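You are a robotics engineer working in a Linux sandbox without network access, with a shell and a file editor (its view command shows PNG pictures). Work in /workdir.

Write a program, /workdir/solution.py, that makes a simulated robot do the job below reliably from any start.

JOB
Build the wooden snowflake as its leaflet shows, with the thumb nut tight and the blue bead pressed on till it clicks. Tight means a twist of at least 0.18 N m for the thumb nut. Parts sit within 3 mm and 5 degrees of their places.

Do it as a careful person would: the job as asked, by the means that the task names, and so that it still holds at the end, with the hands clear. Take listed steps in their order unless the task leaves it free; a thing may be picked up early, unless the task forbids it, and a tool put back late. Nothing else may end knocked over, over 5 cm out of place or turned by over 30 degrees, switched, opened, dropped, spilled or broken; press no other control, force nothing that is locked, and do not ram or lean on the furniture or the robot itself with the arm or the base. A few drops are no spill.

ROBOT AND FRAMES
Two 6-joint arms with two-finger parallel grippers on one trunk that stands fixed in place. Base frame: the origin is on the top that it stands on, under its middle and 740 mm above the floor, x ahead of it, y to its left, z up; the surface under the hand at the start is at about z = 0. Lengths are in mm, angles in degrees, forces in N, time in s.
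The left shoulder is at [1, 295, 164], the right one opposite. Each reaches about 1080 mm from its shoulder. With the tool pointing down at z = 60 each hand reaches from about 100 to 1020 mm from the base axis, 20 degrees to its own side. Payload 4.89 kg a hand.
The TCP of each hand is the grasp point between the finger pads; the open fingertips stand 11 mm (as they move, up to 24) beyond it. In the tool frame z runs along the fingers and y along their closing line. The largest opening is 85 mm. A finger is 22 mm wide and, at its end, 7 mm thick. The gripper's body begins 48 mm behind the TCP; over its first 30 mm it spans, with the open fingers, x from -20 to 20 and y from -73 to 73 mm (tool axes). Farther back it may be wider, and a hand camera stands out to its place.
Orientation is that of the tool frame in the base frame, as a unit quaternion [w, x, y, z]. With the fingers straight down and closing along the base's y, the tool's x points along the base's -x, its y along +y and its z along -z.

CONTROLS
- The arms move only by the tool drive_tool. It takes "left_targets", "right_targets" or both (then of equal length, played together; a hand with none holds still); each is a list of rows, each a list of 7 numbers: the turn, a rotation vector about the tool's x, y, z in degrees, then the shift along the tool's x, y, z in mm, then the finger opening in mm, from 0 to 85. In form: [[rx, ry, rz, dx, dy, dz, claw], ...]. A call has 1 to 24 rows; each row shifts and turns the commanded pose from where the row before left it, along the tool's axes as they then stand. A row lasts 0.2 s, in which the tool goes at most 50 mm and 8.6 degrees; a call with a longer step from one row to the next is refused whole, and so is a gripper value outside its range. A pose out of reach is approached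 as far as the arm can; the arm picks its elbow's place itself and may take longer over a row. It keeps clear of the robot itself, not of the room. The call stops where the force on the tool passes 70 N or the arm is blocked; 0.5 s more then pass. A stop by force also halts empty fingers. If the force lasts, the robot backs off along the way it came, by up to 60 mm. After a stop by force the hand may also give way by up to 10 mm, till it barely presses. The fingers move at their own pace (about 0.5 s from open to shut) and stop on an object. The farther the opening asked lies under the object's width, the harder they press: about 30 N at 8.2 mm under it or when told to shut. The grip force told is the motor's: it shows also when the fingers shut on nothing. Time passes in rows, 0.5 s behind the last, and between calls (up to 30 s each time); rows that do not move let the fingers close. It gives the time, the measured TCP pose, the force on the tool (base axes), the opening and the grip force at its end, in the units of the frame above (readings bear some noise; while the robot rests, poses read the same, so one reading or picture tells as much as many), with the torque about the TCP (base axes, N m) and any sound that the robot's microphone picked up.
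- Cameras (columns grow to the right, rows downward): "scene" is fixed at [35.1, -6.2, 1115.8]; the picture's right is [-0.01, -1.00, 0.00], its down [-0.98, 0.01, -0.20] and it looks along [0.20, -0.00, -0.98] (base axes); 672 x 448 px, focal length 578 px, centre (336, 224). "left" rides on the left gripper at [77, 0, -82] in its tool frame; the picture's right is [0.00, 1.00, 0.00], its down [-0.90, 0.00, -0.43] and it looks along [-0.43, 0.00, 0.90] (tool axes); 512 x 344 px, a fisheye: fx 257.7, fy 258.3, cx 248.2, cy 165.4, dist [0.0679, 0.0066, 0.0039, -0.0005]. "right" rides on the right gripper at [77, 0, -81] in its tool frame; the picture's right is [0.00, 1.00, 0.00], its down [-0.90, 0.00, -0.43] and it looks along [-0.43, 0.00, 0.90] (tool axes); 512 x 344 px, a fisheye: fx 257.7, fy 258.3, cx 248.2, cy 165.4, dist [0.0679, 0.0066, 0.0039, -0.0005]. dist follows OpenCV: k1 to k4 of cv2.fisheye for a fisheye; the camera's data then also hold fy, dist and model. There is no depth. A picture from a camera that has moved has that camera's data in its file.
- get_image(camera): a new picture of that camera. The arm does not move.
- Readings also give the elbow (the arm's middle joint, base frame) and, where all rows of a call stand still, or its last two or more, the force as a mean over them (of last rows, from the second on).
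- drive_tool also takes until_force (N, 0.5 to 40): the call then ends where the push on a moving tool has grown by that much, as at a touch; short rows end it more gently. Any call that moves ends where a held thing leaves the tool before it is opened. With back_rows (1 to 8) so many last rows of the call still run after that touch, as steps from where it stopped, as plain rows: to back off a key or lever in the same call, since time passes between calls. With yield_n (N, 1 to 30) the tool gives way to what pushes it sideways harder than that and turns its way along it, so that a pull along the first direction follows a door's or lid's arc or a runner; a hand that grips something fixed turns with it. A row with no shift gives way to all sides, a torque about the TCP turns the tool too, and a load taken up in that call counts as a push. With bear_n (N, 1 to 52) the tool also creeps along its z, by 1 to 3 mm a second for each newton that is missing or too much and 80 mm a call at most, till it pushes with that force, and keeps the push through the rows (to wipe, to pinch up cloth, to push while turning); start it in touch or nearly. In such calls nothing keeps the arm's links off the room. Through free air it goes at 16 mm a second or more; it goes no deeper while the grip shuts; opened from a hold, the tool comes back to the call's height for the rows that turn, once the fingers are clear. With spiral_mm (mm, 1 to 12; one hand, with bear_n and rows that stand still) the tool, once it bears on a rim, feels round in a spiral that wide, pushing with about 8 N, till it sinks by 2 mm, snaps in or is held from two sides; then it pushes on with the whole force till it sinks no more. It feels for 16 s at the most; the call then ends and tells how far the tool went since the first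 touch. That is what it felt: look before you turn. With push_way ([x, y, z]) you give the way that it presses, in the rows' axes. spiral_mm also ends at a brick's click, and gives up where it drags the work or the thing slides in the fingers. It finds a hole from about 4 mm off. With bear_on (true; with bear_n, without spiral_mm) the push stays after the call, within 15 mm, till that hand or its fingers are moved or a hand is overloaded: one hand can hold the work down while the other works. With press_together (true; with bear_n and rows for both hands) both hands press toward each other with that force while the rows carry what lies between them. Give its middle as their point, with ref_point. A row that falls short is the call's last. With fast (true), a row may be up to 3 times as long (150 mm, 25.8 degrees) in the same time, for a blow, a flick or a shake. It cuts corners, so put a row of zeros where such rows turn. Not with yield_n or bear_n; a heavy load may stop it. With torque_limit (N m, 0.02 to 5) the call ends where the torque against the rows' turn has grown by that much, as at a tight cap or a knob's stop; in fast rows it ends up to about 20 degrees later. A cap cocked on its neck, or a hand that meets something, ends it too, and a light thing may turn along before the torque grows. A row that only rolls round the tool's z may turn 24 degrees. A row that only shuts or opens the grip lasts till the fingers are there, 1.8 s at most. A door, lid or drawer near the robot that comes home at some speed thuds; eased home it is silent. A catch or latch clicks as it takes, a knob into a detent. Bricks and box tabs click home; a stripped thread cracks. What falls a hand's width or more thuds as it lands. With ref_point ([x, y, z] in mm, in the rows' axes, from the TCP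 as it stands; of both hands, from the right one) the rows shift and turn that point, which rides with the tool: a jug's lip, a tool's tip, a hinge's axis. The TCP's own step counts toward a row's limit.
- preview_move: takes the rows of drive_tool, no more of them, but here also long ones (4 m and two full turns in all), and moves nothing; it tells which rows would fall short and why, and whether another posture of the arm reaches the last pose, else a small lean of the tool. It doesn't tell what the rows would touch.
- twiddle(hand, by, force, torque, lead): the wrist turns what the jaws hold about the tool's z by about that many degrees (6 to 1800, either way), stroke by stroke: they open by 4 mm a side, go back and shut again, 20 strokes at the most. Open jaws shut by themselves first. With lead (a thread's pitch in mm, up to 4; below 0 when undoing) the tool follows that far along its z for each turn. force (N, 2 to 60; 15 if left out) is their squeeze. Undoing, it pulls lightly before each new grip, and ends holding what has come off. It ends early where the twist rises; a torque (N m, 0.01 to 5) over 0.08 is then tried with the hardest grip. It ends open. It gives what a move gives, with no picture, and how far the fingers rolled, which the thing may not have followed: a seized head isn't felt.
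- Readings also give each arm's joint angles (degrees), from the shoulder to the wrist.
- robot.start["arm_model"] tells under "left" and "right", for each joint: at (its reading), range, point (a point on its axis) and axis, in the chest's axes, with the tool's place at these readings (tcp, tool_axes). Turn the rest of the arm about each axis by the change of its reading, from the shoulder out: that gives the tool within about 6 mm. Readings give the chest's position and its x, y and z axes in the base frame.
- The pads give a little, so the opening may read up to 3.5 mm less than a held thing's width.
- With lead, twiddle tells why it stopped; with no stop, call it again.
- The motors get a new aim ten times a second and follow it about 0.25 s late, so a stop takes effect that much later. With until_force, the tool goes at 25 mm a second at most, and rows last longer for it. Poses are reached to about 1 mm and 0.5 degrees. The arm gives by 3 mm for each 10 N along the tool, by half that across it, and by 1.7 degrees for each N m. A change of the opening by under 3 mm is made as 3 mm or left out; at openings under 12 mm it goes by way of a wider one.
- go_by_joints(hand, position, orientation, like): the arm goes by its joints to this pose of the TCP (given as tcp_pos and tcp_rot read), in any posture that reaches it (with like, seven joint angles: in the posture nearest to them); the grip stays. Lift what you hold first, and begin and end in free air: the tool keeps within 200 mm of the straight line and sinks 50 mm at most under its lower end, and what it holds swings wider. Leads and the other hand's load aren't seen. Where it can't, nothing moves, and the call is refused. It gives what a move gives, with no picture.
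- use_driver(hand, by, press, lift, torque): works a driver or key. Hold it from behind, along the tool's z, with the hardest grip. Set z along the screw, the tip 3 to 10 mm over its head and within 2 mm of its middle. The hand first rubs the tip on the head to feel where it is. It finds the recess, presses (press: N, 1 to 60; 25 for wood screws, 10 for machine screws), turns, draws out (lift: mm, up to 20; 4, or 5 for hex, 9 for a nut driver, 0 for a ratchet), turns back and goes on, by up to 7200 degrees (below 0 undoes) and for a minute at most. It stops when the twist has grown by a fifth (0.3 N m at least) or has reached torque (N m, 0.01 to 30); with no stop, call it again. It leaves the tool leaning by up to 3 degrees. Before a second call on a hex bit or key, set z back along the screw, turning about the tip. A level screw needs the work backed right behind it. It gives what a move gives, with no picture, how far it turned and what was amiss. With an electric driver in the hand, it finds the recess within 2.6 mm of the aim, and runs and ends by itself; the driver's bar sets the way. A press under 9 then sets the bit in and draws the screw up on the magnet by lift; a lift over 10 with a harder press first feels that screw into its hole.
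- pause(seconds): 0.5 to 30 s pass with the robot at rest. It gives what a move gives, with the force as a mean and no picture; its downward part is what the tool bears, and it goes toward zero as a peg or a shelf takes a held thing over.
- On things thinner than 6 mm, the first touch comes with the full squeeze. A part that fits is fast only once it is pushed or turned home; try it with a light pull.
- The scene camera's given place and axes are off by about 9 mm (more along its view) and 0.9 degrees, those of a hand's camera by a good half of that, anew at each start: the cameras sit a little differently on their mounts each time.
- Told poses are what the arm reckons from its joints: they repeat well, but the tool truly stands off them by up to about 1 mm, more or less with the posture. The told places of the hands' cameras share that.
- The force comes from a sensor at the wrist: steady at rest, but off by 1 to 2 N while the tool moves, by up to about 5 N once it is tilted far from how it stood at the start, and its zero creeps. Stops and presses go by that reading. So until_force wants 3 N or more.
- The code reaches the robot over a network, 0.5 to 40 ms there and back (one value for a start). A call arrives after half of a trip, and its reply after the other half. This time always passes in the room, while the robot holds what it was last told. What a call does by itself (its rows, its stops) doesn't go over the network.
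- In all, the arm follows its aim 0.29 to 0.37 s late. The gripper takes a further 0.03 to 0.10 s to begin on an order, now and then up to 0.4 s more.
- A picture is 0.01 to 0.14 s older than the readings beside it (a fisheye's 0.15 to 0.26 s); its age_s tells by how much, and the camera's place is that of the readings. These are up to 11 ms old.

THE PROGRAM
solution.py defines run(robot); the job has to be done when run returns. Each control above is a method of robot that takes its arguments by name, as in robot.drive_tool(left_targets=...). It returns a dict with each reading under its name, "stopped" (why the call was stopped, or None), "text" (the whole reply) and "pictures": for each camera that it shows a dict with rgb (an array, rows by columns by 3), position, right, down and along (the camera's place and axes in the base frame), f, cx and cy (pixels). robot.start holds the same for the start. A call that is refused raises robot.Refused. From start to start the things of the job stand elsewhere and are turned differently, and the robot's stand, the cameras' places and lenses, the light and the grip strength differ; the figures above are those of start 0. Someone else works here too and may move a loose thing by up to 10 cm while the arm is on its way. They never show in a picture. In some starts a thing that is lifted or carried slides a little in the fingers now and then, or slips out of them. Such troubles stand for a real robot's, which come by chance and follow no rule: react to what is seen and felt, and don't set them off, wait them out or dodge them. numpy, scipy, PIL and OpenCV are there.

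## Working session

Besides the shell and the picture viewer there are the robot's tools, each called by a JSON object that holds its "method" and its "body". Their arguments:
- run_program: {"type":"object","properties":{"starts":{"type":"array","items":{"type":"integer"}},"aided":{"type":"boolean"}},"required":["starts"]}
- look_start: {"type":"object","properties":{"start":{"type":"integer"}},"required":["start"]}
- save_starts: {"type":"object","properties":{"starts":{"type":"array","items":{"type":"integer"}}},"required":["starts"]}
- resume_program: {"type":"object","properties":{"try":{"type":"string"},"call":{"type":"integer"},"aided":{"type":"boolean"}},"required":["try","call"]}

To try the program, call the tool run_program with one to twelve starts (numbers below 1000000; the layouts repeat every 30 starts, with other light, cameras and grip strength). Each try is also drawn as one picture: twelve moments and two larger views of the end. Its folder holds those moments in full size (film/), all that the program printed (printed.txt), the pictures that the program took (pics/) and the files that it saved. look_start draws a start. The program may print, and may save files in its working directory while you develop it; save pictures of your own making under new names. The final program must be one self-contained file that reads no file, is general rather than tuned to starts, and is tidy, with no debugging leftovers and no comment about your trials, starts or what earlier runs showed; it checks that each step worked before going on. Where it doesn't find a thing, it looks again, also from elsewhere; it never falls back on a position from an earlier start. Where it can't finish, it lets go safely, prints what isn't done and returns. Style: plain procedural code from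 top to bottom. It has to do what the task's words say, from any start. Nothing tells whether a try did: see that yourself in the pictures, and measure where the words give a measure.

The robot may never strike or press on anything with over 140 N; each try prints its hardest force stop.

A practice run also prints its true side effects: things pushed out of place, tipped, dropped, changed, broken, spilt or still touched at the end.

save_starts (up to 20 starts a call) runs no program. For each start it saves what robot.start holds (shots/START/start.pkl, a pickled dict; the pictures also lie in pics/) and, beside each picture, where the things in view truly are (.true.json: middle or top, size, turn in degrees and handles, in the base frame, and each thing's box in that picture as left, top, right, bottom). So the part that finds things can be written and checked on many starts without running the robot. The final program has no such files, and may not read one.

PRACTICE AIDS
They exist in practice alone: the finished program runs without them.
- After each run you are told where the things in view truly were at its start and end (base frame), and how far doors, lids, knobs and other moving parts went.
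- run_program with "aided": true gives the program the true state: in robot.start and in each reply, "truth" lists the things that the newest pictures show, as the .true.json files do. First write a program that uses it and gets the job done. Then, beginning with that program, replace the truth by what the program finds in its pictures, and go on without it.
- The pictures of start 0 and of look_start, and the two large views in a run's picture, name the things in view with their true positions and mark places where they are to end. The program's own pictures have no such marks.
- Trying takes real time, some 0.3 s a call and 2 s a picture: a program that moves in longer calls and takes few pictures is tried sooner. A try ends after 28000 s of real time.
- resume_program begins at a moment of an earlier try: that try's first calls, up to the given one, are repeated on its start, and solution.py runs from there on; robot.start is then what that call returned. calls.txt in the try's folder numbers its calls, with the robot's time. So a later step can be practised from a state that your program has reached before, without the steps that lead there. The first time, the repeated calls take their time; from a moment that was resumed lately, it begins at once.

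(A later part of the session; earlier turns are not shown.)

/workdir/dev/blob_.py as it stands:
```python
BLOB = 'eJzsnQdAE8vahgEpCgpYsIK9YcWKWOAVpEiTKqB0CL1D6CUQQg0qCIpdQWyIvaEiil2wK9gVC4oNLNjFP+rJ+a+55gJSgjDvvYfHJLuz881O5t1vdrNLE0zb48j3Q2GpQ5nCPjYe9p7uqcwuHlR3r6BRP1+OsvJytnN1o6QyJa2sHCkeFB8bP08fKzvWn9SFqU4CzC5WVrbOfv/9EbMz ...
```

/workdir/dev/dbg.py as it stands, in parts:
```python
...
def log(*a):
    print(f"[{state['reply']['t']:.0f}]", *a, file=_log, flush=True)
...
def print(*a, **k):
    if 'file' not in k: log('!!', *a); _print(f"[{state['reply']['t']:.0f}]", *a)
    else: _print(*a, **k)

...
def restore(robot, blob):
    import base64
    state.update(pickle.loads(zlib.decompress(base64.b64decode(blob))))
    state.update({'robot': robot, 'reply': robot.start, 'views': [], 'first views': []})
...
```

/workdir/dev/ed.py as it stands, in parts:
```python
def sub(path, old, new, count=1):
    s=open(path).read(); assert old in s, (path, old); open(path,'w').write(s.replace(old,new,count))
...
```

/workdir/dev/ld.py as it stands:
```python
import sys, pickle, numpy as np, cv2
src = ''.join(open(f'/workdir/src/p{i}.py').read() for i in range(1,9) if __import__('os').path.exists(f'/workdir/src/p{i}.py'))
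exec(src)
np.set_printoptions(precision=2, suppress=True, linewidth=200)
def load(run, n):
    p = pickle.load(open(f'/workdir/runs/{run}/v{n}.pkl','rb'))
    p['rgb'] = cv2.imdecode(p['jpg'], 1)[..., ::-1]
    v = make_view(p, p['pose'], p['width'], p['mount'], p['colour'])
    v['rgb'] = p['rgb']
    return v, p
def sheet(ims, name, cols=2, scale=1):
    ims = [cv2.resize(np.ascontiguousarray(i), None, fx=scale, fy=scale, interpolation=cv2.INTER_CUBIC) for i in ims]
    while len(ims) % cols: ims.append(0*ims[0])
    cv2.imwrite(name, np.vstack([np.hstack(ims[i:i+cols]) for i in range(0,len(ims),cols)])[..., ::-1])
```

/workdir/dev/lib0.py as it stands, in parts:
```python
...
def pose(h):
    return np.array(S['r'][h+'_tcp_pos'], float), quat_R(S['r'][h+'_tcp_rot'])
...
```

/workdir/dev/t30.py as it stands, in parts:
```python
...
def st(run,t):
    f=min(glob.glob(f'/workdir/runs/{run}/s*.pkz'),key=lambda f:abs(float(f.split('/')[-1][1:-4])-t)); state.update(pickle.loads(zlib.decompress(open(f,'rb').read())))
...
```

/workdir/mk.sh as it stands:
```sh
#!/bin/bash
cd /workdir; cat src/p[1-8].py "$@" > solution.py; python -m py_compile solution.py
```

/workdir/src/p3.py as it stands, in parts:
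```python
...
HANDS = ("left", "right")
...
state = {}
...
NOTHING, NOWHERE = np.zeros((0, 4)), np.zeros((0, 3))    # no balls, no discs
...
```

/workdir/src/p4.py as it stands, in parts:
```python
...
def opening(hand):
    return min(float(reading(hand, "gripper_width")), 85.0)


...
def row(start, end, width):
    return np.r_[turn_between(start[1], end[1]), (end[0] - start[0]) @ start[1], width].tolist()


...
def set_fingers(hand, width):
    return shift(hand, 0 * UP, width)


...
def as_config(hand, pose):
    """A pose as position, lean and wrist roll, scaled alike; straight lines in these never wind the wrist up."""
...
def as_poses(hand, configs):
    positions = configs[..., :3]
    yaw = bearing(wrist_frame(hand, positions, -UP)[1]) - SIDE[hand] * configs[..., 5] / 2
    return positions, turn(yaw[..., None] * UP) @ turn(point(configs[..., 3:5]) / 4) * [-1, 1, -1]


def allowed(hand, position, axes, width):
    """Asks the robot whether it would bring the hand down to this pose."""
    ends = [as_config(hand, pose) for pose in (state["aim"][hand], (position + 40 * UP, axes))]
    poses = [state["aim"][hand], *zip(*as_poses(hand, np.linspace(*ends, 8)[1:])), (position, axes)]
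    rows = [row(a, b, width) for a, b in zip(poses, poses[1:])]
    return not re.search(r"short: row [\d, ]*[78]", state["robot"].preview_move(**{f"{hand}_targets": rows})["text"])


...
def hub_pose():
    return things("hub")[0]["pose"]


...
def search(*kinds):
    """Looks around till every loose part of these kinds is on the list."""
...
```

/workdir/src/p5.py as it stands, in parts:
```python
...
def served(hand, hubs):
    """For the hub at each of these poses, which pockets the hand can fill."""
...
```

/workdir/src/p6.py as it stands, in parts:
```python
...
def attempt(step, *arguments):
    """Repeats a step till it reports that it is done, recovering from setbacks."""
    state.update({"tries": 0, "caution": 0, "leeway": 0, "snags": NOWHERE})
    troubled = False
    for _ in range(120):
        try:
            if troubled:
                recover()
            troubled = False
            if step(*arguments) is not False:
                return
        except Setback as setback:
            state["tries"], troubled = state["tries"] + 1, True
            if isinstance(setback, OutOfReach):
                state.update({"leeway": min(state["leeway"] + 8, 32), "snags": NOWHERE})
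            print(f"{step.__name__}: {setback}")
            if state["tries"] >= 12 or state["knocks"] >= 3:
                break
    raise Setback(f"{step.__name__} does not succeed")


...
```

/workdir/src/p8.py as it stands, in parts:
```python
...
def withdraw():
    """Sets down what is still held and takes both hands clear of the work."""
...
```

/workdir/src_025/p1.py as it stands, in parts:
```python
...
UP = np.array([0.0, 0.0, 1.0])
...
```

```bash
cd /workdir; cat src/p1.py src/p3.py
```

```text
"""Builds the wooden snowflake: long arms, short arms, cover, thumb nut, bead.

Lengths are in mm and angles in degrees. A thing on the table is a dict with
its "kind" and its "pose" (x, y, yaw); an arm's yaw points from tenon to head.
A hand's pose is a pair of the TCP's position and the tool's axes (columns).
"""
import itertools
import re

import cv2
import numpy as np
from scipy import ndimage
from scipy.optimize import least_squares
from scipy.sparse.csgraph import dijkstra
from scipy.spatial.transform import Rotation


# ---------------------------------------------------------------- geometry

UP = np.array([0.0, 0.0, 1.0])


def unit(v):
    return v / np.linalg.norm(v, axis=-1, keepdims=True)


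def wrap(angle, period=360.0):
    return (angle + period / 2) % period - period / 2


def heading(angle):
    a = np.radians(angle)
    return np.stack([np.cos(a), np.sin(a), 0 * a], -1)


def bearing(v):
    return np.degrees(np.arctan2(v[..., 1], v[..., 0]))


def turn(vector):
    """Rotation matrix of a rotation vector."""
    flat = np.radians(vector).reshape(-1, 3)
    return Rotation.from_rotvec(flat).as_matrix().reshape(*np.shape(vector), 3)


def turn_between(a, b):
    """The rotation vector, in a's own axes, that takes the axes a to b."""
    return np.degrees(Rotation.from_matrix(np.swapaxes(a, -1, -2) @ b).as_rotvec())


def point(xy, z=0.0):
    return np.asarray(xy, float)[..., :2] @ np.eye(2, 3) + z * UP


def apart(a, b):
    return np.linalg.norm(point(a) - point(b), axis=-1)


def laid(points, pose):
    """Points of a part's own plane, with the part at this pose."""
    return np.asarray(points)[..., :2] @ turn(pose[2] * UP)[:2, :2].T + pose[:2]


def circle(radius, corners):
    return radius * heading(np.arange(corners) * 360 / corners)[:, :2]


def mirrored(half):
    half = np.array(half)
    return np.vstack([half * [1, -1], half[-2:0:-1]])


def arm_outline(flank, head_at, head_radius):
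    head = [head_at, 0] + head_radius * heading(np.arange(-120, 121, 30))[:, :2]
    flank = np.array(flank)
    return np.vstack([flank * [1, -1], head, flank[::-1]])


def hub_outline():
    sectors = []
    for k in range(16):
        depth, inner, mouth = (43.58, 5.47, 4.11) if k % 2 else (34.57, 6.28, 4.13)
        corners = [(62.03, -mouth), (depth, -inner), (depth, inner), (62.03, mouth), (62.04, 12.34)]
        sectors.append(laid(corners, (0, 0, 22.5 * k)))
    return np.vstack(sectors)


# ---------------------------------------------------------------- the kit

OUTLINE = {
    "hub": hub_outline(),
    "long": arm_outline([(-58.67, 5.79), (-30.82, 3.61), (-30.82, 7.49), (-17.84, 15.44), (-5.8, 17.73),
                         (6.13, 15.99), (20, 10.53), (33.96, 5.9)], 46.15, 12.52),
    "short": arm_outline([(-37.34, 4.97), (-18.27, 3.59), (-18.27, 5.28), (-7.55, 7.43), (0.52, 7.83),
                          (10.75, 6.41), (18.93, 4.88)], 27.52, 9.83),
    "cover": circle(54.9, 36),
    "nut": circle(13.8, 24),
    "bead": circle(9, 16),
    "hole": circle(3.3, 16)[::-1],
    "long pattern": mirrored([(-26.2, 0), (-18, 7.6), (-12, 11.5), (-6, 12.8), (2, 11.5), (14, 7.9), (24, 3.2),
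                              (30.3, 0), (36, 6.4), (39, 7.7), (44, 6.6), (50, 3.8), (55.3, 0)]),
    "short pattern": mirrored([(-15, 0), (-10, 2.9), (-5, 4.6), (2, 4), (12, 1.8), (17.3, 0), (22, 5), (24, 5.6),
                               (28, 4.4), (34.7, 0)]),
}
DISCS = {    # each part as discs along its axis: place and radius
    "hub": [(0, 63.3)],
    "long": [(-53, 7), (-43, 5.5), (-32, 7), (-19, 15), (-6, 18), (8, 16), (22, 10), (33, 7), (46, 12.6)],
    "short": [(-32, 6), (-22, 5.5), (-12, 7), (0, 8), (12, 6.5), (27.5, 10)],
    "cover": [(0, 55)],
    "nut": [(0, 14)],
    "bead": [(0, 9)],
}
BEAD_SKIN = np.vstack([np.c_[circle(radius, 24), np.full(24, z)]
                       for radius, z in [(8.8, 0), *(9 * heading(np.arange(0, 90, 12))[:, :2] + [0, 9])]])
FACE = dict.fromkeys([*OUTLINE, "flake"], 12) | {"cover": 4, "bead": 9}    # the outline's height
COUNT = {"hub": 1, "long": 8, "short": 8, "cover": 1, "nut": 1, "bead": 1}
SYMMETRY = dict.fromkeys(OUTLINE, 360) | {"hub": 45, "flake": 45, "cover": 0, "nut": 0, "bead": 0, "hole": 0}
ARMS = ("long", "short")
LENGTH = {"long": 117.3, "short": 74.7}
SEAT = {"long": 93.7, "short": 81.4}    # from the stud to the middle of a fitted arm
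PLAY = 0.8    # an arm goes in this far out of its seat, to clear the pocket's end
FLAKE_RADIUS, STUD_TOP, BOSS_TOP = 153, 50.0, 28.0


def pocket_kind(pocket):
    return "short" if pocket % 2 else "long"


def pocket_pose(hub, pocket, out=0.0):
    """Where the arm of this pocket lies, or would lie if drawn out by so much."""
    yaw = hub[..., 2] + 22.5 * pocket
    return point(hub) + (SEAT[pocket_kind(pocket)] + out) * heading(yaw) + yaw[..., None] * UP


def contour(corners, step=1.5, trim=1.0):
    """Points along an outline, clear of its corners, and the outward normals there."""
    points, normals = [], []
    for a, b in zip(corners, np.roll(corners, -1, 0)):
        length = np.linalg.norm(b - a)
        count = int((length - 2 * trim) / step) + 1
        shares = np.linspace(trim, length - trim, count) / length if count > 1 else [0.5]
        points += [[*(a + s * (b - a)), 0] for s in shares]
        normals += [[(b - a)[1] / length, (a - b)[0] / length, 0]] * len(shares)
    return np.array(points), np.array(normals)


def outside_hub(kind):
    """Which points of an arm's contour stand clear of the hub once the arm is fitted."""
    return CONTOUR[kind][0][:, 0] > 65 - SEAT[kind]


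def flake_contour():
    """The contour of all sixteen arms in the hub's frame, and the pocket that each point belongs to."""
    points, normals, pockets = [], [], []
    for pocket in range(16):
        kind, spin = pocket_kind(pocket), turn(22.5 * pocket * UP)
        along, outward = (a[outside_hub(kind)][::2] for a in CONTOUR[kind])
        points += list((along + [SEAT[kind] + PLAY, 0, 0]) @ spin.T)
        normals += list(outward @ spin.T)
        pockets += [pocket] * len(along)
    return (np.array(points), np.array(normals)), np.array(pockets)


def face_contour(kind):
    """An arm's contour together with the inner edge of its engraved pattern."""
    points, normals = CONTOUR[kind + " pattern"]
    return np.vstack([points - 0.55 * normals, CONTOUR[kind][0]]), np.vstack([normals, CONTOUR[kind][1]])


CONTOUR = {kind: contour(corners) for kind, corners in OUTLINE.items()}
CONTOUR.update({kind + " pattern": face_contour(kind) for kind in ARMS})
CONTOUR["flake"], POCKET_OF = flake_contour()


def discs(kind, pose):
    """The part's footprint at one pose or at many: x, y and radius of each disc."""
    pose = np.asarray(pose, float)[..., None, :]
    along, radius = np.array(DISCS[kind], float).T
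    middles = pose[..., :2] + along[:, None] * heading(pose[..., 2])[..., :2]
    return np.concatenate([middles, 0 * middles[..., :1] + radius[:, None]], -1)


def gap(a, b):
    """The least free distance between two sets of discs or balls, or between many such sets."""
    p, q = a[..., :-1], b[..., :-1]
    squares = (p * p).sum(-1)[..., :, None] + (q * q).sum(-1)[..., None, :] - 2 * p @ np.swapaxes(q, -1, -2)
    between = np.sqrt(np.abs(squares)) - a[..., :, None, -1] - b[..., None, :, -1]
    return between.min((-1, -2), initial=1e3)


def fingertip(width):
    """How far the fingertips stand beyond the TCP at this opening."""
    return np.sqrt(57.5 ** 2 - (width / 2 - 5.5) ** 2) - 33


# ---------------------------------------------------------------- the room

HANDS = ("left", "right")
CELL = 5.0
MAP_X, MAP_Y = np.arange(-60, 1000, CELL), np.arange(-1300, 1100, CELL)
MAP = grid(MAP_X, MAP_Y, 0)
LEAFLET_DEPTH, LEAFLET_HEIGHT, LEAFLET_LEAN = 195, 275, 29
CLUTTER_HEIGHT = 65
MAST = np.array([[0, 0, z, 55] for z in range(0, 171, 34)]
                + [[-0.216 * (z - 170), 0, z, 45] for z in range(200, 900, 40)], float)

state = {}


class Setback(Exception):
    """A step went wrong and may be tried again."""


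class OutOfReach(Setback):
    """No grip was found for a step; it may be tried again with narrower margins."""


def other(hand):
    return "right" if hand == "left" else "left"


def painted(flat, margin):
    """The map's cells that lie within this margin of these discs."""
    cells = np.zeros(MAP.shape[:2], np.uint8)
    for row, column, radius in np.round((flat - [MAP_X[0], MAP_Y[0], -margin]) / CELL).astype(int).tolist():
        cv2.circle(cells, (column, row), radius, 1, -1)
    return cells > 0


def on_map(layer, places):
    cells = np.round((places[..., :2] - MAP[0, 0, :2]) / CELL).astype(int)
    return layer[tuple(np.moveaxis(np.clip(cells, 0, np.array(layer.shape) - 1), -1, 0))]


def update_room():
    """Places the walls where the mat was seen to end, and a leaning leaflet wherever it ends early.

    Any other broad patch that is neither mat nor a part of the kit is clutter, to be kept clear of.
    """
    mat = ndimage.binary_opening(state["mat"], np.ones((6, 2)))
    depth = np.where(mat, MAP_X[:, None], MAP_X[0]).max(0)
    back, right = ndimage.median_filter(depth, 9).max() + CELL / 2, MAP_Y[mat.any(0)][0] - CELL / 2
    strange = state["seen"] & ~state["mat"] & ~state["explained"] & (MAP[..., 0] < back) & (MAP[..., 1] > right)
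    foot, leaflets = back - LEAFLET_DEPTH, []
    for columns, in ndimage.find_objects(ndimage.label(ndimage.median_filter(depth, 3) < foot + 30)[0]):
        if np.ptp(MAP_Y[columns]) > 130:
            front = np.clip(np.percentile(depth[columns], 70) + CELL / 2, foot - 40, foot + 3)
            leaflets.append((front, MAP_Y[columns][0] - CELL / 2, MAP_Y[columns][-1] + CELL / 2))
            strange[MAP_X > front - 10, columns] = False
    clutter = cv2.morphologyEx(strange.astype(np.uint8), cv2.MORPH_CLOSE, np.ones((7, 7)))
    clutter = cv2.morphologyEx(clutter, cv2.MORPH_OPEN, np.ones((13, 13)))
    state["room"] = {"back": back, "right": right, "leaflets": leaflets,
                     "clutter": CELL * np.clip(cv2.distanceTransform(1 - clutter, cv2.DIST_L2, 5) - 2, 0, 200)}


def room_gap(balls):
    """How far each ball (x, y, z, radius) keeps from the walls, the leaflets and the clutter."""
    x, y, z, radius = np.moveaxis(balls, -1, 0)
    room, slope = state["room"], heading(-LEAFLET_LEAN)
    free = np.minimum.reduce([room["back"] - x, y - room["right"],
                              np.hypot(on_map(room["clutter"], balls), np.maximum(z - CLUTTER_HEIGHT, 0))])
    for front, low, high in room["leaflets"]:
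        ahead = np.maximum((front - x) * slope[0] - z * slope[1], z - LEAFLET_HEIGHT)
        beside = np.maximum(low - y, y - high)
        outside = np.hypot(np.maximum(ahead, 0), np.maximum(beside, 0))
        free = np.minimum(free, outside + np.minimum(np.maximum(ahead, beside), 0))
    return free - radius


# ---------------------------------------------------------------- the arms of the robot

SIDE = {"left": -1.0, "right": 1.0}
JOINT_LOW, JOINT_HIGH = np.array([-165, -90, 12, -60, 15, -171]), np.array([165, 108, 160, 268, 165, 171])
NOTHING, NOWHERE = np.zeros((0, 4)), np.zeros((0, 3))    # no balls, no discs


def shoulder(hand):
    return np.array([60, -420 * SIDE[hand], 164.0])


def tool_down(yaw, lean=0.0, way=0.0):
    """Tool axes with the camera on the side opposite yaw, and the wrist leaning towards way."""
    yaw, lean, way = np.broadcast_arrays(yaw, lean, way)
    return turn(lean[..., None] * heading(way + 90.0)) @ turn(yaw[..., None] * UP) * [-1, 1, -1]


def wrist_frame(hand, position, along):
    """The wrist's middle, the arm's heading and its plane's normal, and the last but one joint's axis."""
    wrist = position - 242 * along
    out = wrist - shoulder(hand)
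    offset = np.arcsin(np.minimum(134 / np.hypot(out[..., 0], out[..., 1]), 1))
    forward = heading(bearing(out) - SIDE[hand] * np.degrees(offset))
    normal = SIDE[hand] * np.cross(UP, forward)
    return wrist, forward, normal, unit(-SIDE[hand] * np.cross(normal, along))


def wrist_roll(hand, position, axes):
    zero = -wrist_frame(hand, position, axes[..., 2])[3]
    sine = (np.cross(zero, axes[..., 0]) * axes[..., 2]).sum(-1)
    return SIDE[hand] * np.degrees(np.arctan2(sine, (zero * axes[..., 0]).sum(-1)))


def string(start, end, count, radius):
    """Balls strung from start to end."""
    start, end = np.broadcast_arrays(start, end)
    middles = start[..., None, :] + np.linspace(0, 1, count)[:, None] * (end - start)[..., None, :]
    return np.concatenate([middles, 0 * middles[..., :1] + radius], -1)


def pedestal(hand):
    return np.vstack([string(shoulder(hand) - 164 * UP, shoulder(hand) - 100 * UP, 3, 75),
                      string(shoulder(hand) - 60 * UP, shoulder(hand) + 20 * UP, 3, 60)])


def on_tool(position, axes, balls):
    middles = position[..., None, :] + balls[:, :3] @ np.swapaxes(axes, -1, -2)
    return np.concatenate([middles, 0 * middles[..., :1] + balls[:, 3:]], -1)


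def arm_shape(hand, position, axes, width):
    """The arm at these poses as balls (upper arm, forearm, wrist, fingers) and its margin to the joints' ends."""
    along = axes[..., 2]
    wrist, forward, normal, axis = wrist_frame(hand, position, along)
    base, bend = shoulder(hand), wrist - 100 * axis
    out, up = ((bend - base) * forward).sum(-1), bend[..., 2] - base[2]
    elbow = np.arccos(np.clip((out ** 2 + up ** 2 - 425 ** 2 - 392 ** 2) / (2 * 425 * 392), -1, 1))
    lift = np.arctan2(out, up) - np.arctan2(392 * np.sin(elbow), 425 + 392 * np.cos(elbow))
    pitch = (np.arctan2((axis * forward).sum(-1), axis[..., 2]) + np.pi / 2) % (2 * np.pi)
    joints = np.stack([SIDE[hand] * bearing(forward), np.degrees(lift), np.degrees(elbow),
                       np.degrees(lift + elbow + np.pi - pitch), np.degrees(np.arccos((normal * along).sum(-1))),
                       wrist_roll(hand, position, axes)], -1)
    margin = np.minimum(joints - JOINT_LOW, JOINT_HIGH - joints).min(-1)
    margin = np.minimum(4 * margin, np.linalg.norm((wrist - base)[..., :2], axis=-1) - 170)

    top = base + 425 * (np.sin(lift)[..., None] * forward + np.cos(lift)[..., None] * UP)
    upper = np.concatenate([string(base + 70 * normal, base + 150 * normal, 2, 62),
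                            string(base + 138 * normal, top + 138 * normal, 8, 53)[..., 1:, :]], -2)
    fore = np.concatenate([string(top + 30 * normal, top + 147 * normal, 3, 56),
                           string(top + 7 * normal, bend - 127 * normal, 9, 41)[..., 1:-1, :]], -2)
    gripper = np.array([(0, 0, -215, 42), (0, 0, -175, 42), (0, 0, -135, 42), (0, 0, -95, 42), (78, 0, -92, 27),
                        (45, 0, -105, 22), (0, -48, -58, 24), (0, 0, -58, 24), (0, 48, -58, 24)], float)
    distal = np.concatenate([string(bend - 140 * normal, bend, 4, 42), string(bend + 50 * axis, wrist, 2, 42),
                             on_tool(position, axes, gripper)], -2)
    fingers = np.array([(0, side * (width / 2 + y), fingertip(width) - z, radius) for side in (-1, 1)
                        for y, z, radius in ((1, 8, 11), (5, 28, 13), (14, 50, 17))])
    return upper, fore, distal, on_tool(position, axes, fingers), margin


def margins(hand, position, axes, width=85.0, neighbour=None, load=NOTHING):
    """What room is left at these poses; below zero the arm does not reach or comes too near something.

    The columns are for the room's things, the joints' ends, the arm itself, the rest of the robot and the table.
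    neighbour is the other hand's pose, its parking pose if left out; load is balls in the tool's frame.
    The room's things get a wider berth after a knock, and the robot's own parts after it has refused to pass them.
    """
    upper, fore, distal, fingers, margin = arm_shape(hand, position, axes, width)
    load = on_tool(position, axes, load)
    ends = np.concatenate([fingers, load], -2)
    links = np.concatenate([upper, fore, distal], -2)
    whole = np.concatenate([links, ends], -2)
    beside = arm_shape(other(hand), *(neighbour or state["parking"][other(hand)]), 85.0)[:4]
    room = [room_gap(links).min(-1) - 14, room_gap(fingers).min(-1) - 4, room_gap(load).min(-1, initial=1e3) - 4]
    itself = [gap(distal, upper) - 38, gap(ends, upper) - 25,
              gap(distal, pedestal(hand)) - 42, gap(ends, pedestal(hand)) - 25]
    robot = [gap(whole, beside[0]) - 44, gap(whole, np.vstack([*beside[1:], pedestal(other(hand))])) - 30,
             gap(whole, MAST) - 20]
    return np.stack([np.min(room, 0) - 15 * state["knocks"], margin, np.min(itself, 0) - state["caution"],
                     np.min(robot, 0) - state["caution"], (links[..., 2] - links[..., 3]).min(-1) - 22], -1)


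def clearance(*arguments):
    return margins(*arguments).min(-1)


def in_sight(place, cells, hand, pose):
    """Which of these places a camera sees past the robot's own parts, with this hand at this pose."""
    upper, fore = arm_shape(hand, *pose, 85.0)[:2]
    beside = arm_shape(other(hand), *state["aim"][other(hand)], 85.0)[:3]
    balls = np.vstack([upper, fore, *beside, MAST, pedestal("left"), pedestal("right")])
    middles = balls[:, :3] - place
    along = unit(cells - place) @ middles.T
    return ~((along > 0) & ((middles ** 2).sum(1) - along ** 2 < (balls[:, 3] + 15) ** 2)).any(-1)


def choose_parking():
    """For each hand a high pose that leaves the middle of the table to the other."""
    for hand in HANDS:
        angle, radius = (a.ravel() for a in np.meshgrid(np.arange(-60, 61, 10.0), np.arange(340, 501, 40.0)))
        positions = point(shoulder(hand), 420) + radius[:, None] * heading(-SIDE[hand] * angle)
        axes = tool_down(-SIDE[hand] * angle)
        upper, fore, distal, _, margin = arm_shape(hand, positions, axes, 85.0)
        free = np.minimum(margin, room_gap(np.concatenate([upper, fore, distal], -2)).min(-1) - 20)
        best = np.argmax(5 * np.minimum(free, 15) - np.abs(angle - 30) - np.abs(radius - 420) / 10)
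        state["parking"][hand] = positions[best], axes[best]
```

```bash
cd /workdir; cat src/p7.py src/p8.py; cat dev/dbg.py dev/r_cont.py; ls runs | tail -20
```

```text
def arm_poses():
    """Where the fitted arms lie, by their pockets, from as many views as it takes."""
    poses, hand = {}, nearest_hand(hub_pose())
    for roll in (None, -90, 90, 0):
        view = find_flake(hand, roll)
        for pocket in state["filled"] - set(poses):
            kind = pocket_kind(pocket)
            full, visible, fitting = fit_outline(view, kind, pocket_pose(hub_pose(), pocket, PLAY),
                                                 keep=outside_hub(kind), reaches=(5, 4, 3, 2, 1.5))
            if visible > 0.8 and fitting > 0.8:
                poses[pocket] = full[:3]
        if len(poses) == len(state["filled"]):
            return poses
    raise Setback("an arm is not seen in its pocket")


def head_grips(kind):
    return [grip for grip in grip_choices(kind, False)
            if grip["along"] > 20 and grip["open"] < grip["width"] + 10 and abs(grip["axes"][2, 1]) < 0.1]


def straddle(hand, grip, pose):
    """Sets the open fingers down on both sides of a fitted arm's head."""
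    position, axes = grip_pose(grip, pose)
    travel(hand, (position + (CARRY + 5) * UP, axes), grip["open"])
    settle(hand, (position + 16 * UP, axes))
    if not lower_to(hand, position[2], 7):
        raise Setback("the fingers came down on an arm")


def true_up():
    """Pushes home the fitted arms that have crept outwards; tells whether there were none."""
    poses = arm_poses()
    errors = {pocket: point(pocket_pose(hub_pose(), pocket)) - point(pose) for pocket, pose in poses.items()}
    out = {pocket: -error @ heading(poses[pocket][2]) for pocket, error in errors.items()}
    crept = sorted((pocket for pocket in out if out[pocket] > 1.6), key=out.get)
    for pocket in sorted(crept[-4:]):
        options = []
        for hand, grip in itertools.product(HANDS, head_grips(pocket_kind(pocket))):
            pose = grip_pose(grip, poses[pocket])
            if approach_room(hand, *pose, grip["open"], footprints(things("hub")[0])) > 0:
                options.append((effort(hand, *pose) + grip["cost"], hand, grip))
        if not options:
            raise OutOfReach("an arm that has crept out cannot be reached")
        _, hand, grip = min(options, key=lambda option: option[0])
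        straddle(hand, grip, poses[pocket])
        set_fingers(hand, grip["width"] - 4)
        shift(hand, (0.3 - out[pocket]) * heading(poses[pocket][2]))
        set_fingers(hand, grip["open"])
        shift(hand, 42 * UP)
    return not crept


# ---------------------------------------------------------------- cover, nut and bead

ABOVE_STUD = STUD_TOP + 8
TOP = {"cover": 16, "nut": 12, "bead": 18}
REST = {"cover": 12, "nut": 33.5, "bead": 43}    # how far down the stud each goes by its own weight
TIGHT = 0.29    # N m: well over what is asked, well under where the fingers slip


def stud_poses(hand, grip):
    """The poses over the stud at which this hand can both look and set a round part on, handiest first."""
    poses = point(hub_pose()) + np.arange(0, 360, 10.0)[:, None] * UP
    positions, axes = grip_pose(grip, poses)
    room = np.minimum(clearance(hand, positions + 12 * UP, axes, 85.0),
                      clearance(hand, positions + ABOVE_STUD * UP - 45 * axes[..., 0], axes, grip["open"]))
    cost = effort(hand, positions, axes) + 15 * np.maximum(15 - room, 0)
    return poses[room > 2][np.argsort(cost[room > 2])]


def fetch(kind):
    """Does one thing towards holding this round part ready for the stud; returns the hand once it does."""
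    if not clear_site():
        return None
    thing = min(things(kind), key=lambda t: apart(t["pose"], hub_pose()))
    hands = [hand for hand in HANDS if len(stud_poses(hand, grip_choices(kind, True)[0]))]
    options = best_grips(thing, hands, grip_choices(kind, True))
    if not options:
        if not hands or not move_aside(thing, hands, hub_pose()):
            raise OutOfReach(f"the {kind} cannot be reached")
        return None
    _, hand, grip = options[0]
    take(hand, thing, grip)
    return hand


def hold_over_stud(hand):
    """Checks the held round part and the hub in one picture, and brings the part to just above the stud."""
    kind = state["held"]["kind"]
    yaw = stud_poses(hand, state["held"])[0][2]
    position, axes = carrying_pose([*hub_pose()[:2], yaw], ABOVE_STUD)
    travel(hand, (position - 45 * axes[:, 0], axes))
    view = look(hand)
    pose, height = held_pose()
    if kind == "bead":
        full, fitting = fit_bead(view, pose, height)[0], 1    # the pads' reflections fray its silhouette
    else:
        full, _, fitting = fit_outline(view, "hole", pose, height + TOP[kind], reaches=(6, 4, 2.5, 2))
    if fitting < 0.6 or apart(full, pose) > 2:
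        raise Setback(f"the {kind} has shifted in the fingers")
    note_grip(np.r_[full[:2], pose[2]], height)
    shape = project(view, posed(point(OUTLINE[kind]), [*pose, height + FACE[kind], 0, 0]))
    track_hub(view, shape.astype(np.float32))
    settle(hand, carrying_pose([*hub_pose()[:2], yaw], STUD_TOP + 4), tolerance=0.6)
    if not holding(hand, state["held"]["width"]):
        raise Setback(f"the {kind} slipped out")


def sink(hand, height, force):
    """Lowers the held part to this height, or till it resists; returns the height it got to."""
    lower_to(hand, measured(hand)[0][2] - held_pose()[1] + height, force)
    return held_pose()[1]


def thread_on(kind):
    """Does one thing towards having a round part on the stud; tells whether it is there now.

    Where the part catches on the stud's tip it is tried again a little to each side.
    """
    hand = fetch(kind)
    if not hand:
        return False
    hold_over_stud(hand)
    position, axes = state["aim"][hand]
    state["clicked"] = False
    for offset in (0 * UP, *point(circle(0.9, 5)), *point(circle(1.8, 8))):
        if offset.any():
            shift(hand, (position[2] - state["aim"][hand][0][2]) * UP)
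            settle(hand, (position + offset, axes), tolerance=0.6)
        if any(sink(hand, REST[kind] + 0.3, force) < REST[kind] + 1.8 for force in (6, 10)):
            state["loose"][kind] = 0
            let_go()
            return True
    raise Setback(f"the {kind} does not go over the stud")


def turning_poses(hand, angles, height):
    """The hand upright over the stud, rolled clockwise by these angles from the middle of the wrist's range."""
    return as_poses(hand, np.array([[*hub_pose()[:2], height, 0, 0, 2 * SIDE[hand] * angle] for angle in angles]))


def choose_hold():
    """The hand to turn the nut and its stroke, and the pocket and grip by which the other stops the snowflake."""
    angles, options = np.arange(-150, 151, 15.0), []
    for hand, pocket, grip in itertools.product(HANDS, range(0, 16, 2), head_grips("long")):
        pose = grip_pose(grip, pocket_pose(hub_pose(), pocket, PLAY))
        room = approach_room(other(hand), *pose, grip["open"], footprints(things("hub")[0]))
        if room > 2:
            free = np.minimum(*(clearance(hand, *turning_poses(hand, angles, z), 45.0, pose) for z in (54, 100)))
            for stroke, in ndimage.find_objects(ndimage.label(free > 5)[0]):
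                worth = np.ptp(angles[stroke]) + 4 * min(room, 15) + 4 * min(np.median(free[stroke]), 50)
                worth -= grip["cost"] / 4 + state["random"].uniform(0, 60 * state["tries"])
                options.append((worth, hand, angles[stroke][[0, -1]], pocket, grip))
    options = [option for option in options if np.ptp(option[2]) >= 90]
    if not options:
        raise OutOfReach("the hands cannot both work at the snowflake")
    return max(options, key=lambda option: option[0])[1:]


def wrist_angle(hand):
    return SIDE[hand] * wrist_roll(hand, *state["aim"][hand])


def roll_to(hand, angle, step, **options):
    """Rolls the tool on the spot to this clockwise angle of the wrist."""
    (position, axes), by = state["aim"][hand], angle - wrist_angle(hand)
    angles = np.linspace(0, by, int(abs(by) / step) + 2)[1:]
    return drive(hand, [(position, axes @ turn(a * UP)) for a in angles], **options)


def turn_nut(hand, stroke):
    """One stroke on the nut, from open fingers to open fingers; tells whether the nut is tight.

    The fingers bear down a little, which keeps the hub from riding about and shaking its arms loose.
    """
    width, height = GRIPS["nut"][0][1], 57.5
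    roll_to(hand, stroke[0], 20)
    positions, axes = turning_poses(hand, stroke[:1], height)
    settle(hand, (positions[0], axes[0]), tolerance=0.7)
    pause()
    idle = reading(hand, "moment")[2]
    set_fingers(hand, width - SQUEEZE)
    if not holding(hand, width):
        raise Setback("the fingers missed the nut")
    if not state["snug"]:
        shift(hand, -3 * UP)
        state["snug"] = not roll_to(hand, stroke[1], 10, torque_limit=0.1)
    twist = 0
    while state["snug"] and twist < TIGHT and wrist_angle(hand) < stroke[1]:
        position, axes = state["aim"][hand]
        drive(hand, [(position, axes @ turn(2.5 * UP))] * 4)
        twist = reading(hand, "moment")[2] - idle
        state["slack turns"] = 0 if twist > 0.1 else state["slack turns"] + 1
        state["snug"] = state["slack turns"] % 14 < 13
    shift(hand, (measured(hand)[0][2] - state["aim"][hand][0][2]) * UP, width + 12)
    return twist >= TIGHT


def tighten_nut():
    """Screws the nut down by a few strokes, with the other hand as a stop; tells whether it is tight."""
    if not true_up():
        return False
    hand, stroke, pocket, grip = choose_hold()
    find_flake(other(hand))
    straddle(other(hand), grip, pocket_pose(hub_pose(), pocket, PLAY))
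    (high,), (axes,) = turning_poses(hand, stroke[:1], 100)
    follow(hand, (high, axes), 60)
    track_hub(look(hand))
    settle(hand, (point(hub_pose(), 80), axes), GRIPS["nut"][0][1] + 12)
    if not lower_to(hand, 57.5, 7):
        raise Setback("the fingers came down on the nut")
    tight = any(turn_nut(hand, stroke) for _ in range(int(1300 / np.ptp(stroke))))
    shift(hand, 45 * UP)
    park(hand)
    shift(other(hand), 42 * UP)
    return tight


def press_bead():
    """Presses the bead straight home with the shut fingers, harder step by step, till it clicks."""
    grip = grip_choices("bead", True)[0]
    hands = [hand for hand in (nearest_hand(hub_pose()), *HANDS) if len(stud_poses(hand, grip))]
    if not hands:
        raise OutOfReach("the bead cannot be reached")
    hand = hands[0]
    find_flake(hand)
    axes = grip_pose(grip, stud_poses(hand, grip)[0])[1]
    top = REST["bead"] + TOP["bead"] + fingertip(0)
    travel(hand, (point(hub_pose(), top + 25), axes), 0)
    settle(hand, (point(hub_pose(), top + 6), axes))
    if lower_to(hand, top - 6, 5):
        state["loose"]["bead"] = 1
        raise Setback("the bead is not on the stud")
    idle = reading(hand, "ft_force")
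    for _ in range(12):
        force = reading(hand, "ft_force") - idle
        if state["clicked"] or force[2] > 52 or not shift(hand, 0.1 * point(force) - 2.5 * UP):
            break
    shift(hand, (top + 25 - state["aim"][hand][0][2]) * UP)
    if not state["clicked"]:
        raise Setback("the bead has not clicked")


# ---------------------------------------------------------------- the job

def begin(robot):
    start = robot.start
    state.update({"robot": robot, "reply": start, "random": np.random.default_rng(0),
                  "tries": 0, "knocks": 0, "caution": 0, "leeway": 0, "snags": NOWHERE, "lost": {}, "looks": 0, "rolled": 0 * UP,
                  "things": [], "loose": dict(COUNT), "filled": set(), "held": None, "views": [], "first views": [],
                  "astray": False, "snug": False, "slack turns": 0, "clicked": False})
    for name in ("aim", "width", "mount", "colour", "camera", "parking"):
        state[name] = {}
    for hand in HANDS:
        picture, (position, axes) = start["pictures"][hand], measured(hand)
        state["aim"][hand], state["width"][hand] = (position, axes), 85.0
        state["mount"][hand], state["colour"][hand] = np.zeros(6), mat_colour(picture["rgb"])
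        view = make_view(picture, (position, axes), opening(hand), np.zeros(6), state["colour"][hand])
        state["camera"][hand] = (view["position"] - position) @ axes, axes.T @ view["axes"]
        state["first views"].append({**view, "hand": hand})
    survey()


def withdraw():
    """Sets down what is still held and takes both hands clear of the work."""
    if state["held"]:
        sink(state["held"]["hand"], 0.3, 6)
        let_go()
    recover()
    for hand in HANDS:
        park(hand)


def run(robot):
    begin(robot)
    to_do = ["long arms", "short arms", "cover", "thumb nut", "bead", "last check"]
    try:
        for hand in HANDS:
            attempt(calibrate, hand)
        survey()
        attempt(search, *COUNT)
        state["site"] = choose_site()

        for kind in ARMS:
            for _ in range(COUNT[kind]):
                attempt(fit_arm, kind)
            to_do.remove(f"{kind} arms")
        attempt(true_up)

        attempt(thread_on, "cover")
        to_do.remove("cover")

        attempt(thread_on, "nut")
        attempt(tighten_nut)
        to_do.remove("thumb nut")

        attempt(thread_on, "bead")
        attempt(press_bead)
        to_do.remove("bead")

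        attempt(true_up)
        print("The snowflake is built.")
    except (Setback, robot.Refused) as trouble:
        print(f"Stopping, because {trouble}. Not done: {', '.join(to_do)}.")
    try:
        withdraw()
    except (Setback, robot.Refused) as trouble:
        print(f"The hands are not parked, because {trouble}.")


# ======================= development aids
import sys, pickle, time as _time
np.set_printoptions(legacy='1.25', precision=2, suppress=True, linewidth=200)
_log = open('log.txt', 'w')
def log(*a):
    print(f"[{state['reply']['t']:.0f}]", *a, file=_log, flush=True)
_pics = [0]
def _wrap(name, show):
    f = globals()[name]
    def g(*a, **k):
        r = f(*a, **k); show(r, *a, **k); return r
    g.__name__ = name; globals()[name] = g
_mv = make_view
def make_view(picture, pose, width, mount, colour):
    v = _mv(picture, pose, width, mount, colour); _pics[0] += 1; v['n'] = _pics[0]
    p = {k: x for k, x in picture.items() if k != 'rgb'}
    pickle.dump(dict(p, jpg=cv2.imencode('.png', picture['rgb'][..., ::-1])[1], pose=pose, width=width, mount=mount, colour=colour,
                     things=state['things'], held=state['held'], filled=state['filled']), open(f'v{_pics[0]}.pkl', 'wb'))
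    return v
_wrap('observe', lambda r, v: log('obs', v['n'], v['hand'], v['position'].round(), 'seen', ''.join(t['kind'][0] for t in r), 'list', ''.join(sorted(t['kind'][0] for t in state['things']))))
_wrap('calibrate', lambda r, h: log('calib', h, state['mount'][h], hub_pose()))
_wrap('choose_site', lambda r: log('site', r, hub_pose(), state['room']))
_wrap('take', lambda r, h, t, g: log('took', h, t['kind'], t['pose'], 'cost', g['cost'], 'w', opening(h), reading(h, 'gripper_force'), state['held']['position']))
_wrap('put_down', lambda r, p: log('put', p))
_wrap('plan', lambda r, h, g, w: len(r) > 2 and log('plan', h, len(r), r[:, :3].round().tolist()))
_wrap('track_hub', lambda r, v, *a: log('hub', v['n'], hub_pose()))
_fo = fit_outline
def fit_outline(view, kind, pose, height=None, slack=1e-3, keep=None, reaches=(5, 3, 2, 1.5)):
    r = _fo(view, kind, pose, height, slack, keep, reaches)
    if kind == "hole": keep = np.ones(1)
    if keep is not None and sys._getframe(1).f_code.co_name != "arm_poses":
        d = (point(r[0]) - point(pose)) @ turn(pose[2] * UP)
        log('  fit', view['n'], kind, 'd', d[:2], round(r[0][2] - pose[2], 2), 'z', round(r[0][3] - (height or 12), 2), r[0][4:], 'vis', round(r[1], 2), 'fit', round(r[2], 2), keep.sum())
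    return r
_lu = line_up
def line_up(hand, pose):
    t = state['reply']['t']; _lu(hand, pose); now = held_pose()[0]; te = TENON[state['held']['kind']]
    log('  lineup', round(state['reply']['t'] - t, 1), ((point(now) + te * heading(now[2]) - point(pose) - te * heading(pose[2])) @ turn(pose[2] * UP))[:2], round(wrap(now[2] - pose[2]), 2))
_wrap('seat_arm', lambda r, h, k: log('SEATED', h, k))
_dr = drive
def drive(hand, poses, width=None, **o):
    r = _dr(hand, poses, width, **o)
    x = [l[:200] for l in state['reply']['text'].split('\n') if not l.startswith(('left_', 'right_', 'chest', 't:', 'head pan')) and 'joints allow' not in l]
    if x or not r: log('  drive', hand, measured(hand)[0], reading(hand, 'ft_force'), x)
    return r
_print = print
def print(*a, **k):
    if 'file' not in k: log('!!', *a); _print(f"[{state['reply']['t']:.0f}]", *a)
    else: _print(*a, **k)

import zlib
def dump_state(*a):
    d = {k: v for k, v in state.items() if k not in ('robot', 'reply', 'views', 'first views')}
    open(f"s{state['reply']['t']:07.1f}.pkz", 'wb').write(zlib.compress(pickle.dumps(d)))
_wrap('attempt', dump_state)
def restore(robot, blob):
    import base64
    state.update(pickle.loads(zlib.decompress(base64.b64decode(blob))))
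    state.update({'robot': robot, 'reply': robot.start, 'views': [], 'first views': []})
def _show(hand, tag): log('  '+tag, hand, wrist_roll(hand, *measured(hand)).round(1), opening(hand), measured(hand)[0], reading(hand, 'ft_force'), reading(hand, 'moment')[2], reading(other(hand), 'ft_force'))
_wrap('turn_nut', lambda r, h, s: _show(h, f'stroke {r} {state["snug"]}'))
_wrap('choose_hold', lambda r: log('hold', r[0], r[1], r[2], r[3]['cost']))
_wrap('sink', lambda r, h, z, f: _show(h, f'sink {r:.1f} {held_pose()[0][:2] - hub_pose()[:2]}'))
def _radii(r):
    log('RAD', hub_pose(), ' '.join('%.1f/%.1f' % tuple(((point(r[k]) - point(pocket_pose(hub_pose(), k))) @ turn(r[k][2] * UP))[:2]) for k in sorted(r)))
_wrap('arm_poses', _radii)
_fb = fit_bead
def fit_bead(view, pose, base=0.0):
    r = _fb(view, pose, base)
    if base: log('  bead', view['n'], r[0][:2] - pose[:2], r[1:])
    return r
_dr2 = drive
def drive(hand, poses, width=None, **o):
    r = _dr2(hand, poses, width, **o)
    if state.get('snug') and len(poses) == 4 and reading(hand, 'gripper_force') > 6 and measured(hand)[0][2] > 45: _show(hand, 'step')
    return r
def _truth(tag):
    t = state['reply'].get('truth')
    if t: log(tag, [(x.get('name'), x.get('middle') or x.get('top')) for x in t if 'arm' not in str(x.get('name'))])
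_wrap('press_bead', lambda r: _show(nearest_hand(hub_pose()), 'pressed'))
_ls = least_squares
def least_squares(*a, **k):
    r = _ls(*a, **k)
    if 'loss' in k: log('  strays', np.abs(r.x[10:]).max().round(2), np.percentile(np.abs(r.fun), 85).round(2))
    return r
_wrap('detect_faces', lambda r, vs, k, p: log('FACES', [v['n'] for v in vs], p, sorted({(*(a['pose'] / 4).round() .astype(int) * 4, *(a['tops'] / 2).round().astype(int) * 2) for a in r}, key=lambda a: -a[3] - a[4])[:4]))
_wrap('detect_bars', lambda r, vs, p, t: log('BARS', [v['n'] for v in vs], p, r))
_wrap('pick', lambda r, h, t, g, *a: 'release' in g or a and log('picked', h, t['pose'], {k: g[k] for k in ('along', 'twist', 'lean', 'open')}, g['position'], opening(h)))
_wrap('roll_over', lambda r, a: log('ROLLED', a['pose'], state['rolled']))

def run(robot):
    restore(robot, BLOB); state["leeway"] = 0
    attempt(fit_arm, "short")
    withdraw()
024_start15
024_start19
025_start10
025_start13
025_start18
025_start21
025_start22
025_start23
025_start24
025_start25
025_start26
025_start7
025_start8
025_start9
026_start13
027_start13
028_start13
029_start25
030_start8
031_start8
```

```bash
cd /workdir; cat runs/031_start8/log.txt | cut -c1-260 | head -70; tail -30 runs/031_start8/calls.txt | cut -c1-200; cat dev/t36.py; cat dev/t30.py; cat dev/blob.py
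```

```text
[657] !! fit_arm: no short arm can be reached
[666] obs 1 right [ 206. -437.  249.] seen s list bchns
[667]   drive right [ 196.4 -442.4   82.3] [-2.2  1.4 -0.2] ["right hand out of reach, approached as far as the arm can: row 2 (row 2: the arm would meet the robot's body; short by 6.0 mm and 0.0 degrees)"]
[667] !! fit_arm: the hand was stopped short
[671] !! fit_arm: no short arm can be reached
[671] !! fit_arm: no short arm can be reached
[671] !! fit_arm: no short arm can be reached
[671] !! fit_arm: no short arm can be reached
[671] !! fit_arm: no short arm can be reached
[671] !! fit_arm: no short arm can be reached
[671] !! fit_arm: no short arm can be reached
[671] !! fit_arm: no short arm can be reached
[671] !! fit_arm: no short arm can be reached
[671] !! fit_arm: no short arm can be reached
437 634.9 s drive_tool
438 636.0 s drive_tool
439 637.0 s pause
440 637.0 s get_image
441 638.5 s drive_tool
442 641.3 s drive_tool
443 642.4 s drive_tool
444 643.6 s drive_tool
445 647.0 s drive_tool
446 648.0 s pause
447 648.0 s get_image
448 649.1 s drive_tool
449 650.0 s drive_tool
450 650.8 s drive_tool
451 651.6 s drive_tool
452 653.3 s drive_tool
453 654.3 s pause
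454 654.3 s get_image
455 655.1 s drive_tool
456 656.2 s drive_tool
457 657.2 s drive_tool
458 661.2 s drive_tool
459 661.4 s preview_move
460 661.4 s preview_move
461 664.7 s drive_tool
462 665.7 s pause
463 665.7 s get_image
464 667.3 s drive_tool
465 668.1 s drive_tool
466 671.2 s drive_tool
__name__='x'; exec(open('/workdir/dev/t30.py').read())
st('025_start8',657); allowed=lambda *a: True
r0=state['room']
v,p=load('031_start8',1); v['hand']='right'; observe(v); r=state['room']
print(r0['right'],r['right'],r0['back'],r['back'],r['leaflets'],(r0['clutter']==0).sum(),(r['clutter']==0).sum())
t=things('short')[0]; print(t)
state['aim']={h:state['parking'][h] for h in HANDS}
for lee,c in ((16,7),(32,7)):
    state.update(leeway=lee,caution=c)
    print(lee,c,[(h[0],g['along'],g['twist'],g['lean'],g['tilt'],g['open']) for _,h,g in best_grips(t,HANDS,grip_choices('short',False))][:12])
exec(open('/workdir/dev/ld.py').read())
import zlib,glob
def st(run,t):
    f=min(glob.glob(f'/workdir/runs/{run}/s*.pkz'),key=lambda f:abs(float(f.split('/')[-1][1:-4])-t)); state.update(pickle.loads(zlib.decompress(open(f,'rb').read())))
if __name__=='__main__':
  st('025_start8',657); allowed=lambda *a: True
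  t=things('short')[0]
  for lee,c in ((8,0),(16,0),(16,7),(32,7)):
    state.update(leeway=lee,caution=c)
    print(lee,c,[(h[0],g['along'],g['twist'],g['lean'],g['tilt'],g['open']) for _,h,g in best_grips(t,HANDS,grip_choices('short',False))][:12])
"""usage: blob.py RUN TIME -> writes dev/blob_.py, prints the call number"""
import sys,glob,base64
run,t=sys.argv[1],float(sys.argv[2])
f=min(glob.glob(f'/workdir/runs/{run}/s*.pkz'),key=lambda f:abs(float(f.split('/')[-1][1:-4])-t)); t=float(f.split('/')[-1][1:-4])
open('/workdir/dev/blob_.py','w').write('\nBLOB = %r\n'%base64.b64encode(open(f,'rb').read()).decode())
c=[l.split() for l in open(f'/workdir/runs/{run}/calls.txt')]
print(f,[x for x in c if x[0].isdigit() and abs(float(x[1])-t)<0.16])
```

```bash
cd /workdir; cat > dev/r_cont2.py <<'EOF'

def allowed(hand, position, axes, width):
    ends = [as_config(hand, pose) for pose in (state["aim"][hand], (position + 40 * UP, axes))]
    poses = [state["aim"][hand], *zip(*as_poses(hand, np.linspace(*ends, 8)[1:])), (position, axes)]
    rows = [row(a, b, width) for a, b in zip(poses, poses[1:])]
    text = state["robot"].preview_move(**{f"{hand}_targets": rows})["text"]
    log('PREVIEW', hand, position, width, state['leeway'], state['caution'], text[:500].replace('\n', ' | '))
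    return not re.search(r"short: row [\d, ]*[78]", text)

def run(robot):
    restore(robot, BLOB); state["leeway"] = 0
    try: attempt(fit_arm, "short")
    except Setback: pass
    withdraw()
EOF
./mk.sh dev/dbg.py dev/blob_.py dev/r_cont2.py
```

```text
(no output)
```

{"method": "resume_program", "body": {"try": "025_start8", "call": 457}}

```text
start 8: the program ran to its end; ended at 671 s after 9 calls; force stops 0; side effects: none; picture: runs/032_start8/film.png
truly, at the start (base frame, mm): snowflake hub middle [236.0, -54.0, 25.0], turned 93.0 degrees; long snowflake arm middle [316.0, 158.0, 6.0], turned 136.0 degrees; short snowflake arm middle [340.0, -308.0, 6.0], turned 104.0 degrees; long snowflake arm middle [210.0, 277.0, 6.0], turned -11.0 degrees; short snowflake arm middle [430.0, -243.0, 6.0], turned 69.0 degrees; long snowflake arm middle [265.0, 353.0, 6.0], turned 6.0 degrees; short snowflake arm middle [557.0, -476.0, 6.0], turned -97.0 degrees; long snowflake arm middle [201.0, 455.0, 6.0], turned -162.0 degrees; short snowflake arm middle [270.0, -180.0, 6.0], turned -43.0 degrees; long snowflake arm middle [539.0, 301.0, 6.0], turned 179.0 degrees; short snowflake arm middle [191.0, -446.0, 6.0], turned 128.0 degrees; long snowflake arm middle [454.0, 181.0, 6.0], turned -177.0 degrees; short snowflake arm middle [492.0, -142.0, 6.0], turned 94.0 degrees; long snowflake arm middle [434.0, 356.0, 6.0], turned 1.0 degrees; short snowflake arm middle [470.0, -430.0, 6.0], turned 103.0 degrees; long snowflake arm middle [589.0, 400.0, 6.0], turned 142.0 degrees
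truly, at the end (base frame, mm): snowflake hub middle [250.0, -25.0, 25.0], turned 92.0 degrees; long snowflake arm middle [245.0, 69.0, 6.0], turned 94.0 degrees; short snowflake arm middle [328.0, -53.0, 6.0], turned -20.0 degrees; long snowflake arm middle [344.0, -20.0, 6.0], turned 3.0 degrees; short snowflake arm middle [278.0, 52.0, 6.0], turned 71.0 degrees; long snowflake arm middle [320.0, -89.0, 6.0], turned -42.0 degrees; short snowflake arm middle [222.0, -102.0, 6.0], turned -109.0 degrees; long snowflake arm middle [255.0, -118.0, 6.0], turned -87.0 degrees; short snowflake arm middle [324.0, 10.0, 6.0], turned 25.0 degrees; long snowflake arm middle [157.0, -30.0, 6.0], turned -176.0 degrees; short snowflake arm middle [191.0, -446.0, 6.0], turned 128.0 degrees; long snowflake arm middle [181.0, 38.0, 6.0], turned 138.0 degrees; short snowflake arm middle [215.0, 48.0, 6.0], turned 116.0 degrees; long snowflake arm middle [187.0, -94.0, 6.0], turned -132.0 degrees; short snowflake arm middle [177.0, -60.0, 6.0], turned -153.0 degrees; long snowflake arm middle [313.0, 44.0, 6.0], turned 47.0 degrees
[657] fit_arm: no short arm can be reached
[667] fit_arm: the hand was stopped short
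[671] fit_arm: no short arm can be reached
[671] fit_arm: no short arm can be reached
[671] fit_arm: no short arm can be reached
[671] fit_arm: no short arm can be reached
[671] fit_arm: no short arm can be reached
[671] fit_arm: no short arm can be reached
[671] fit_arm: no short arm can be reached
[671] fit_arm: no short arm can be reached
[671] fit_arm: no short arm can be reached
[671] fit_arm: no short arm can be reached
```

```bash
cd /workdir; cat runs/032_start8/log.txt | cut -c1-620 | head -50
```

```text
[657] !! fit_arm: no short arm can be reached
[661] PREVIEW right [ 195.67 -443.16   19.49] 82.7 8 0 every row is in reach
[661] PREVIEW right [ 194.47 -444.15   19.96] 82.7 8 0 every row is in reach
[666] obs 1 right [ 208. -437.  248.] seen s list bchns
[667]   drive right [ 196.8 -442.1   81.3] [-2.2  1.1  0. ] ["right hand out of reach, approached as far as the arm can: row 2 (row 2: the arm would meet the robot's body; short by 31.0 mm and 0.0 degrees)"]
[667] !! fit_arm: the hand was stopped short
[671] !! fit_arm: no short arm can be reached
[671] !! fit_arm: no short arm can be reached
[671] !! fit_arm: no short arm can be reached
[671] !! fit_arm: no short arm can be reached
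[671] !! fit_arm: no short arm can be reached
[671] !! fit_arm: no short arm can be reached
[671] !! fit_arm: no short arm can be reached
[671] !! fit_arm: no short arm can be reached
[671] !! fit_arm: no short arm can be reached
[671] !! fit_arm: no short arm can be reached
```

```bash
cd /workdir; cat > dev/t37.py <<'EOF'
__name__='x'; exec(open('/workdir/dev/t30.py').read())
st('025_start8',657)
hub=hub_pose(); empty=[k for k in range(16) if k not in state['filled']]
for c in (0,7):
    state['caution']=c; state['leeway']=0
    print(c,empty,{h:served(h,hub)[empty] for h in HANDS})
EOF
python dev/t37.py; cat dev/ed.py
```

```text
0 [7] {'left': array([ True]), 'right': array([ True])}
7 [7] {'left': array([False]), 'right': array([False])}
def sub(path, old, new, count=1):
    s=open(path).read(); assert old in s, (path, old); open(path,'w').write(s.replace(old,new,count))
p1,p2,p3,p4,p5,p6,p7,p8=[f'/workdir/src/p{i}.py' for i in range(1,9)]
```

```bash
cd /workdir; cat > /tmp/e.py <<'EOF'
exec(open('/workdir/dev/ed.py').read())
sub(p6, '''state.update({"leeway": min(state["leeway"] + 8, 32), "snags": NOWHERE})''', '''state.update({"leeway": min(state["leeway"] + 8, 32), "caution": 0, "snags": NOWHERE})''')
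sub(p4, '''    """Asks the robot whether it would bring the hand down to this pose."""
''', '''    """Asks the robot whether it would bring the hand down to this pose; it judges by the fingers as they stand."""
    if abs(opening(hand) - width) > 3:
        set_fingers(hand, width)
''')
EOF
python /tmp/e.py
cat > dev/r_cont2.py <<'EOF'

_al = allowed
def allowed(hand, position, axes, width):
    r = _al(hand, position, axes, width)
    log('PREVIEW', hand, position, width, state['leeway'], state['caution'], r)
    return r

def run(robot):
    restore(robot, BLOB); state["leeway"] = 0
    try: attempt(fit_arm, "short")
    except Setback: pass
    withdraw()
EOF
./mk.sh dev/dbg.py dev/blob_.py dev/r_cont2.py
```

```text
(no output)
```

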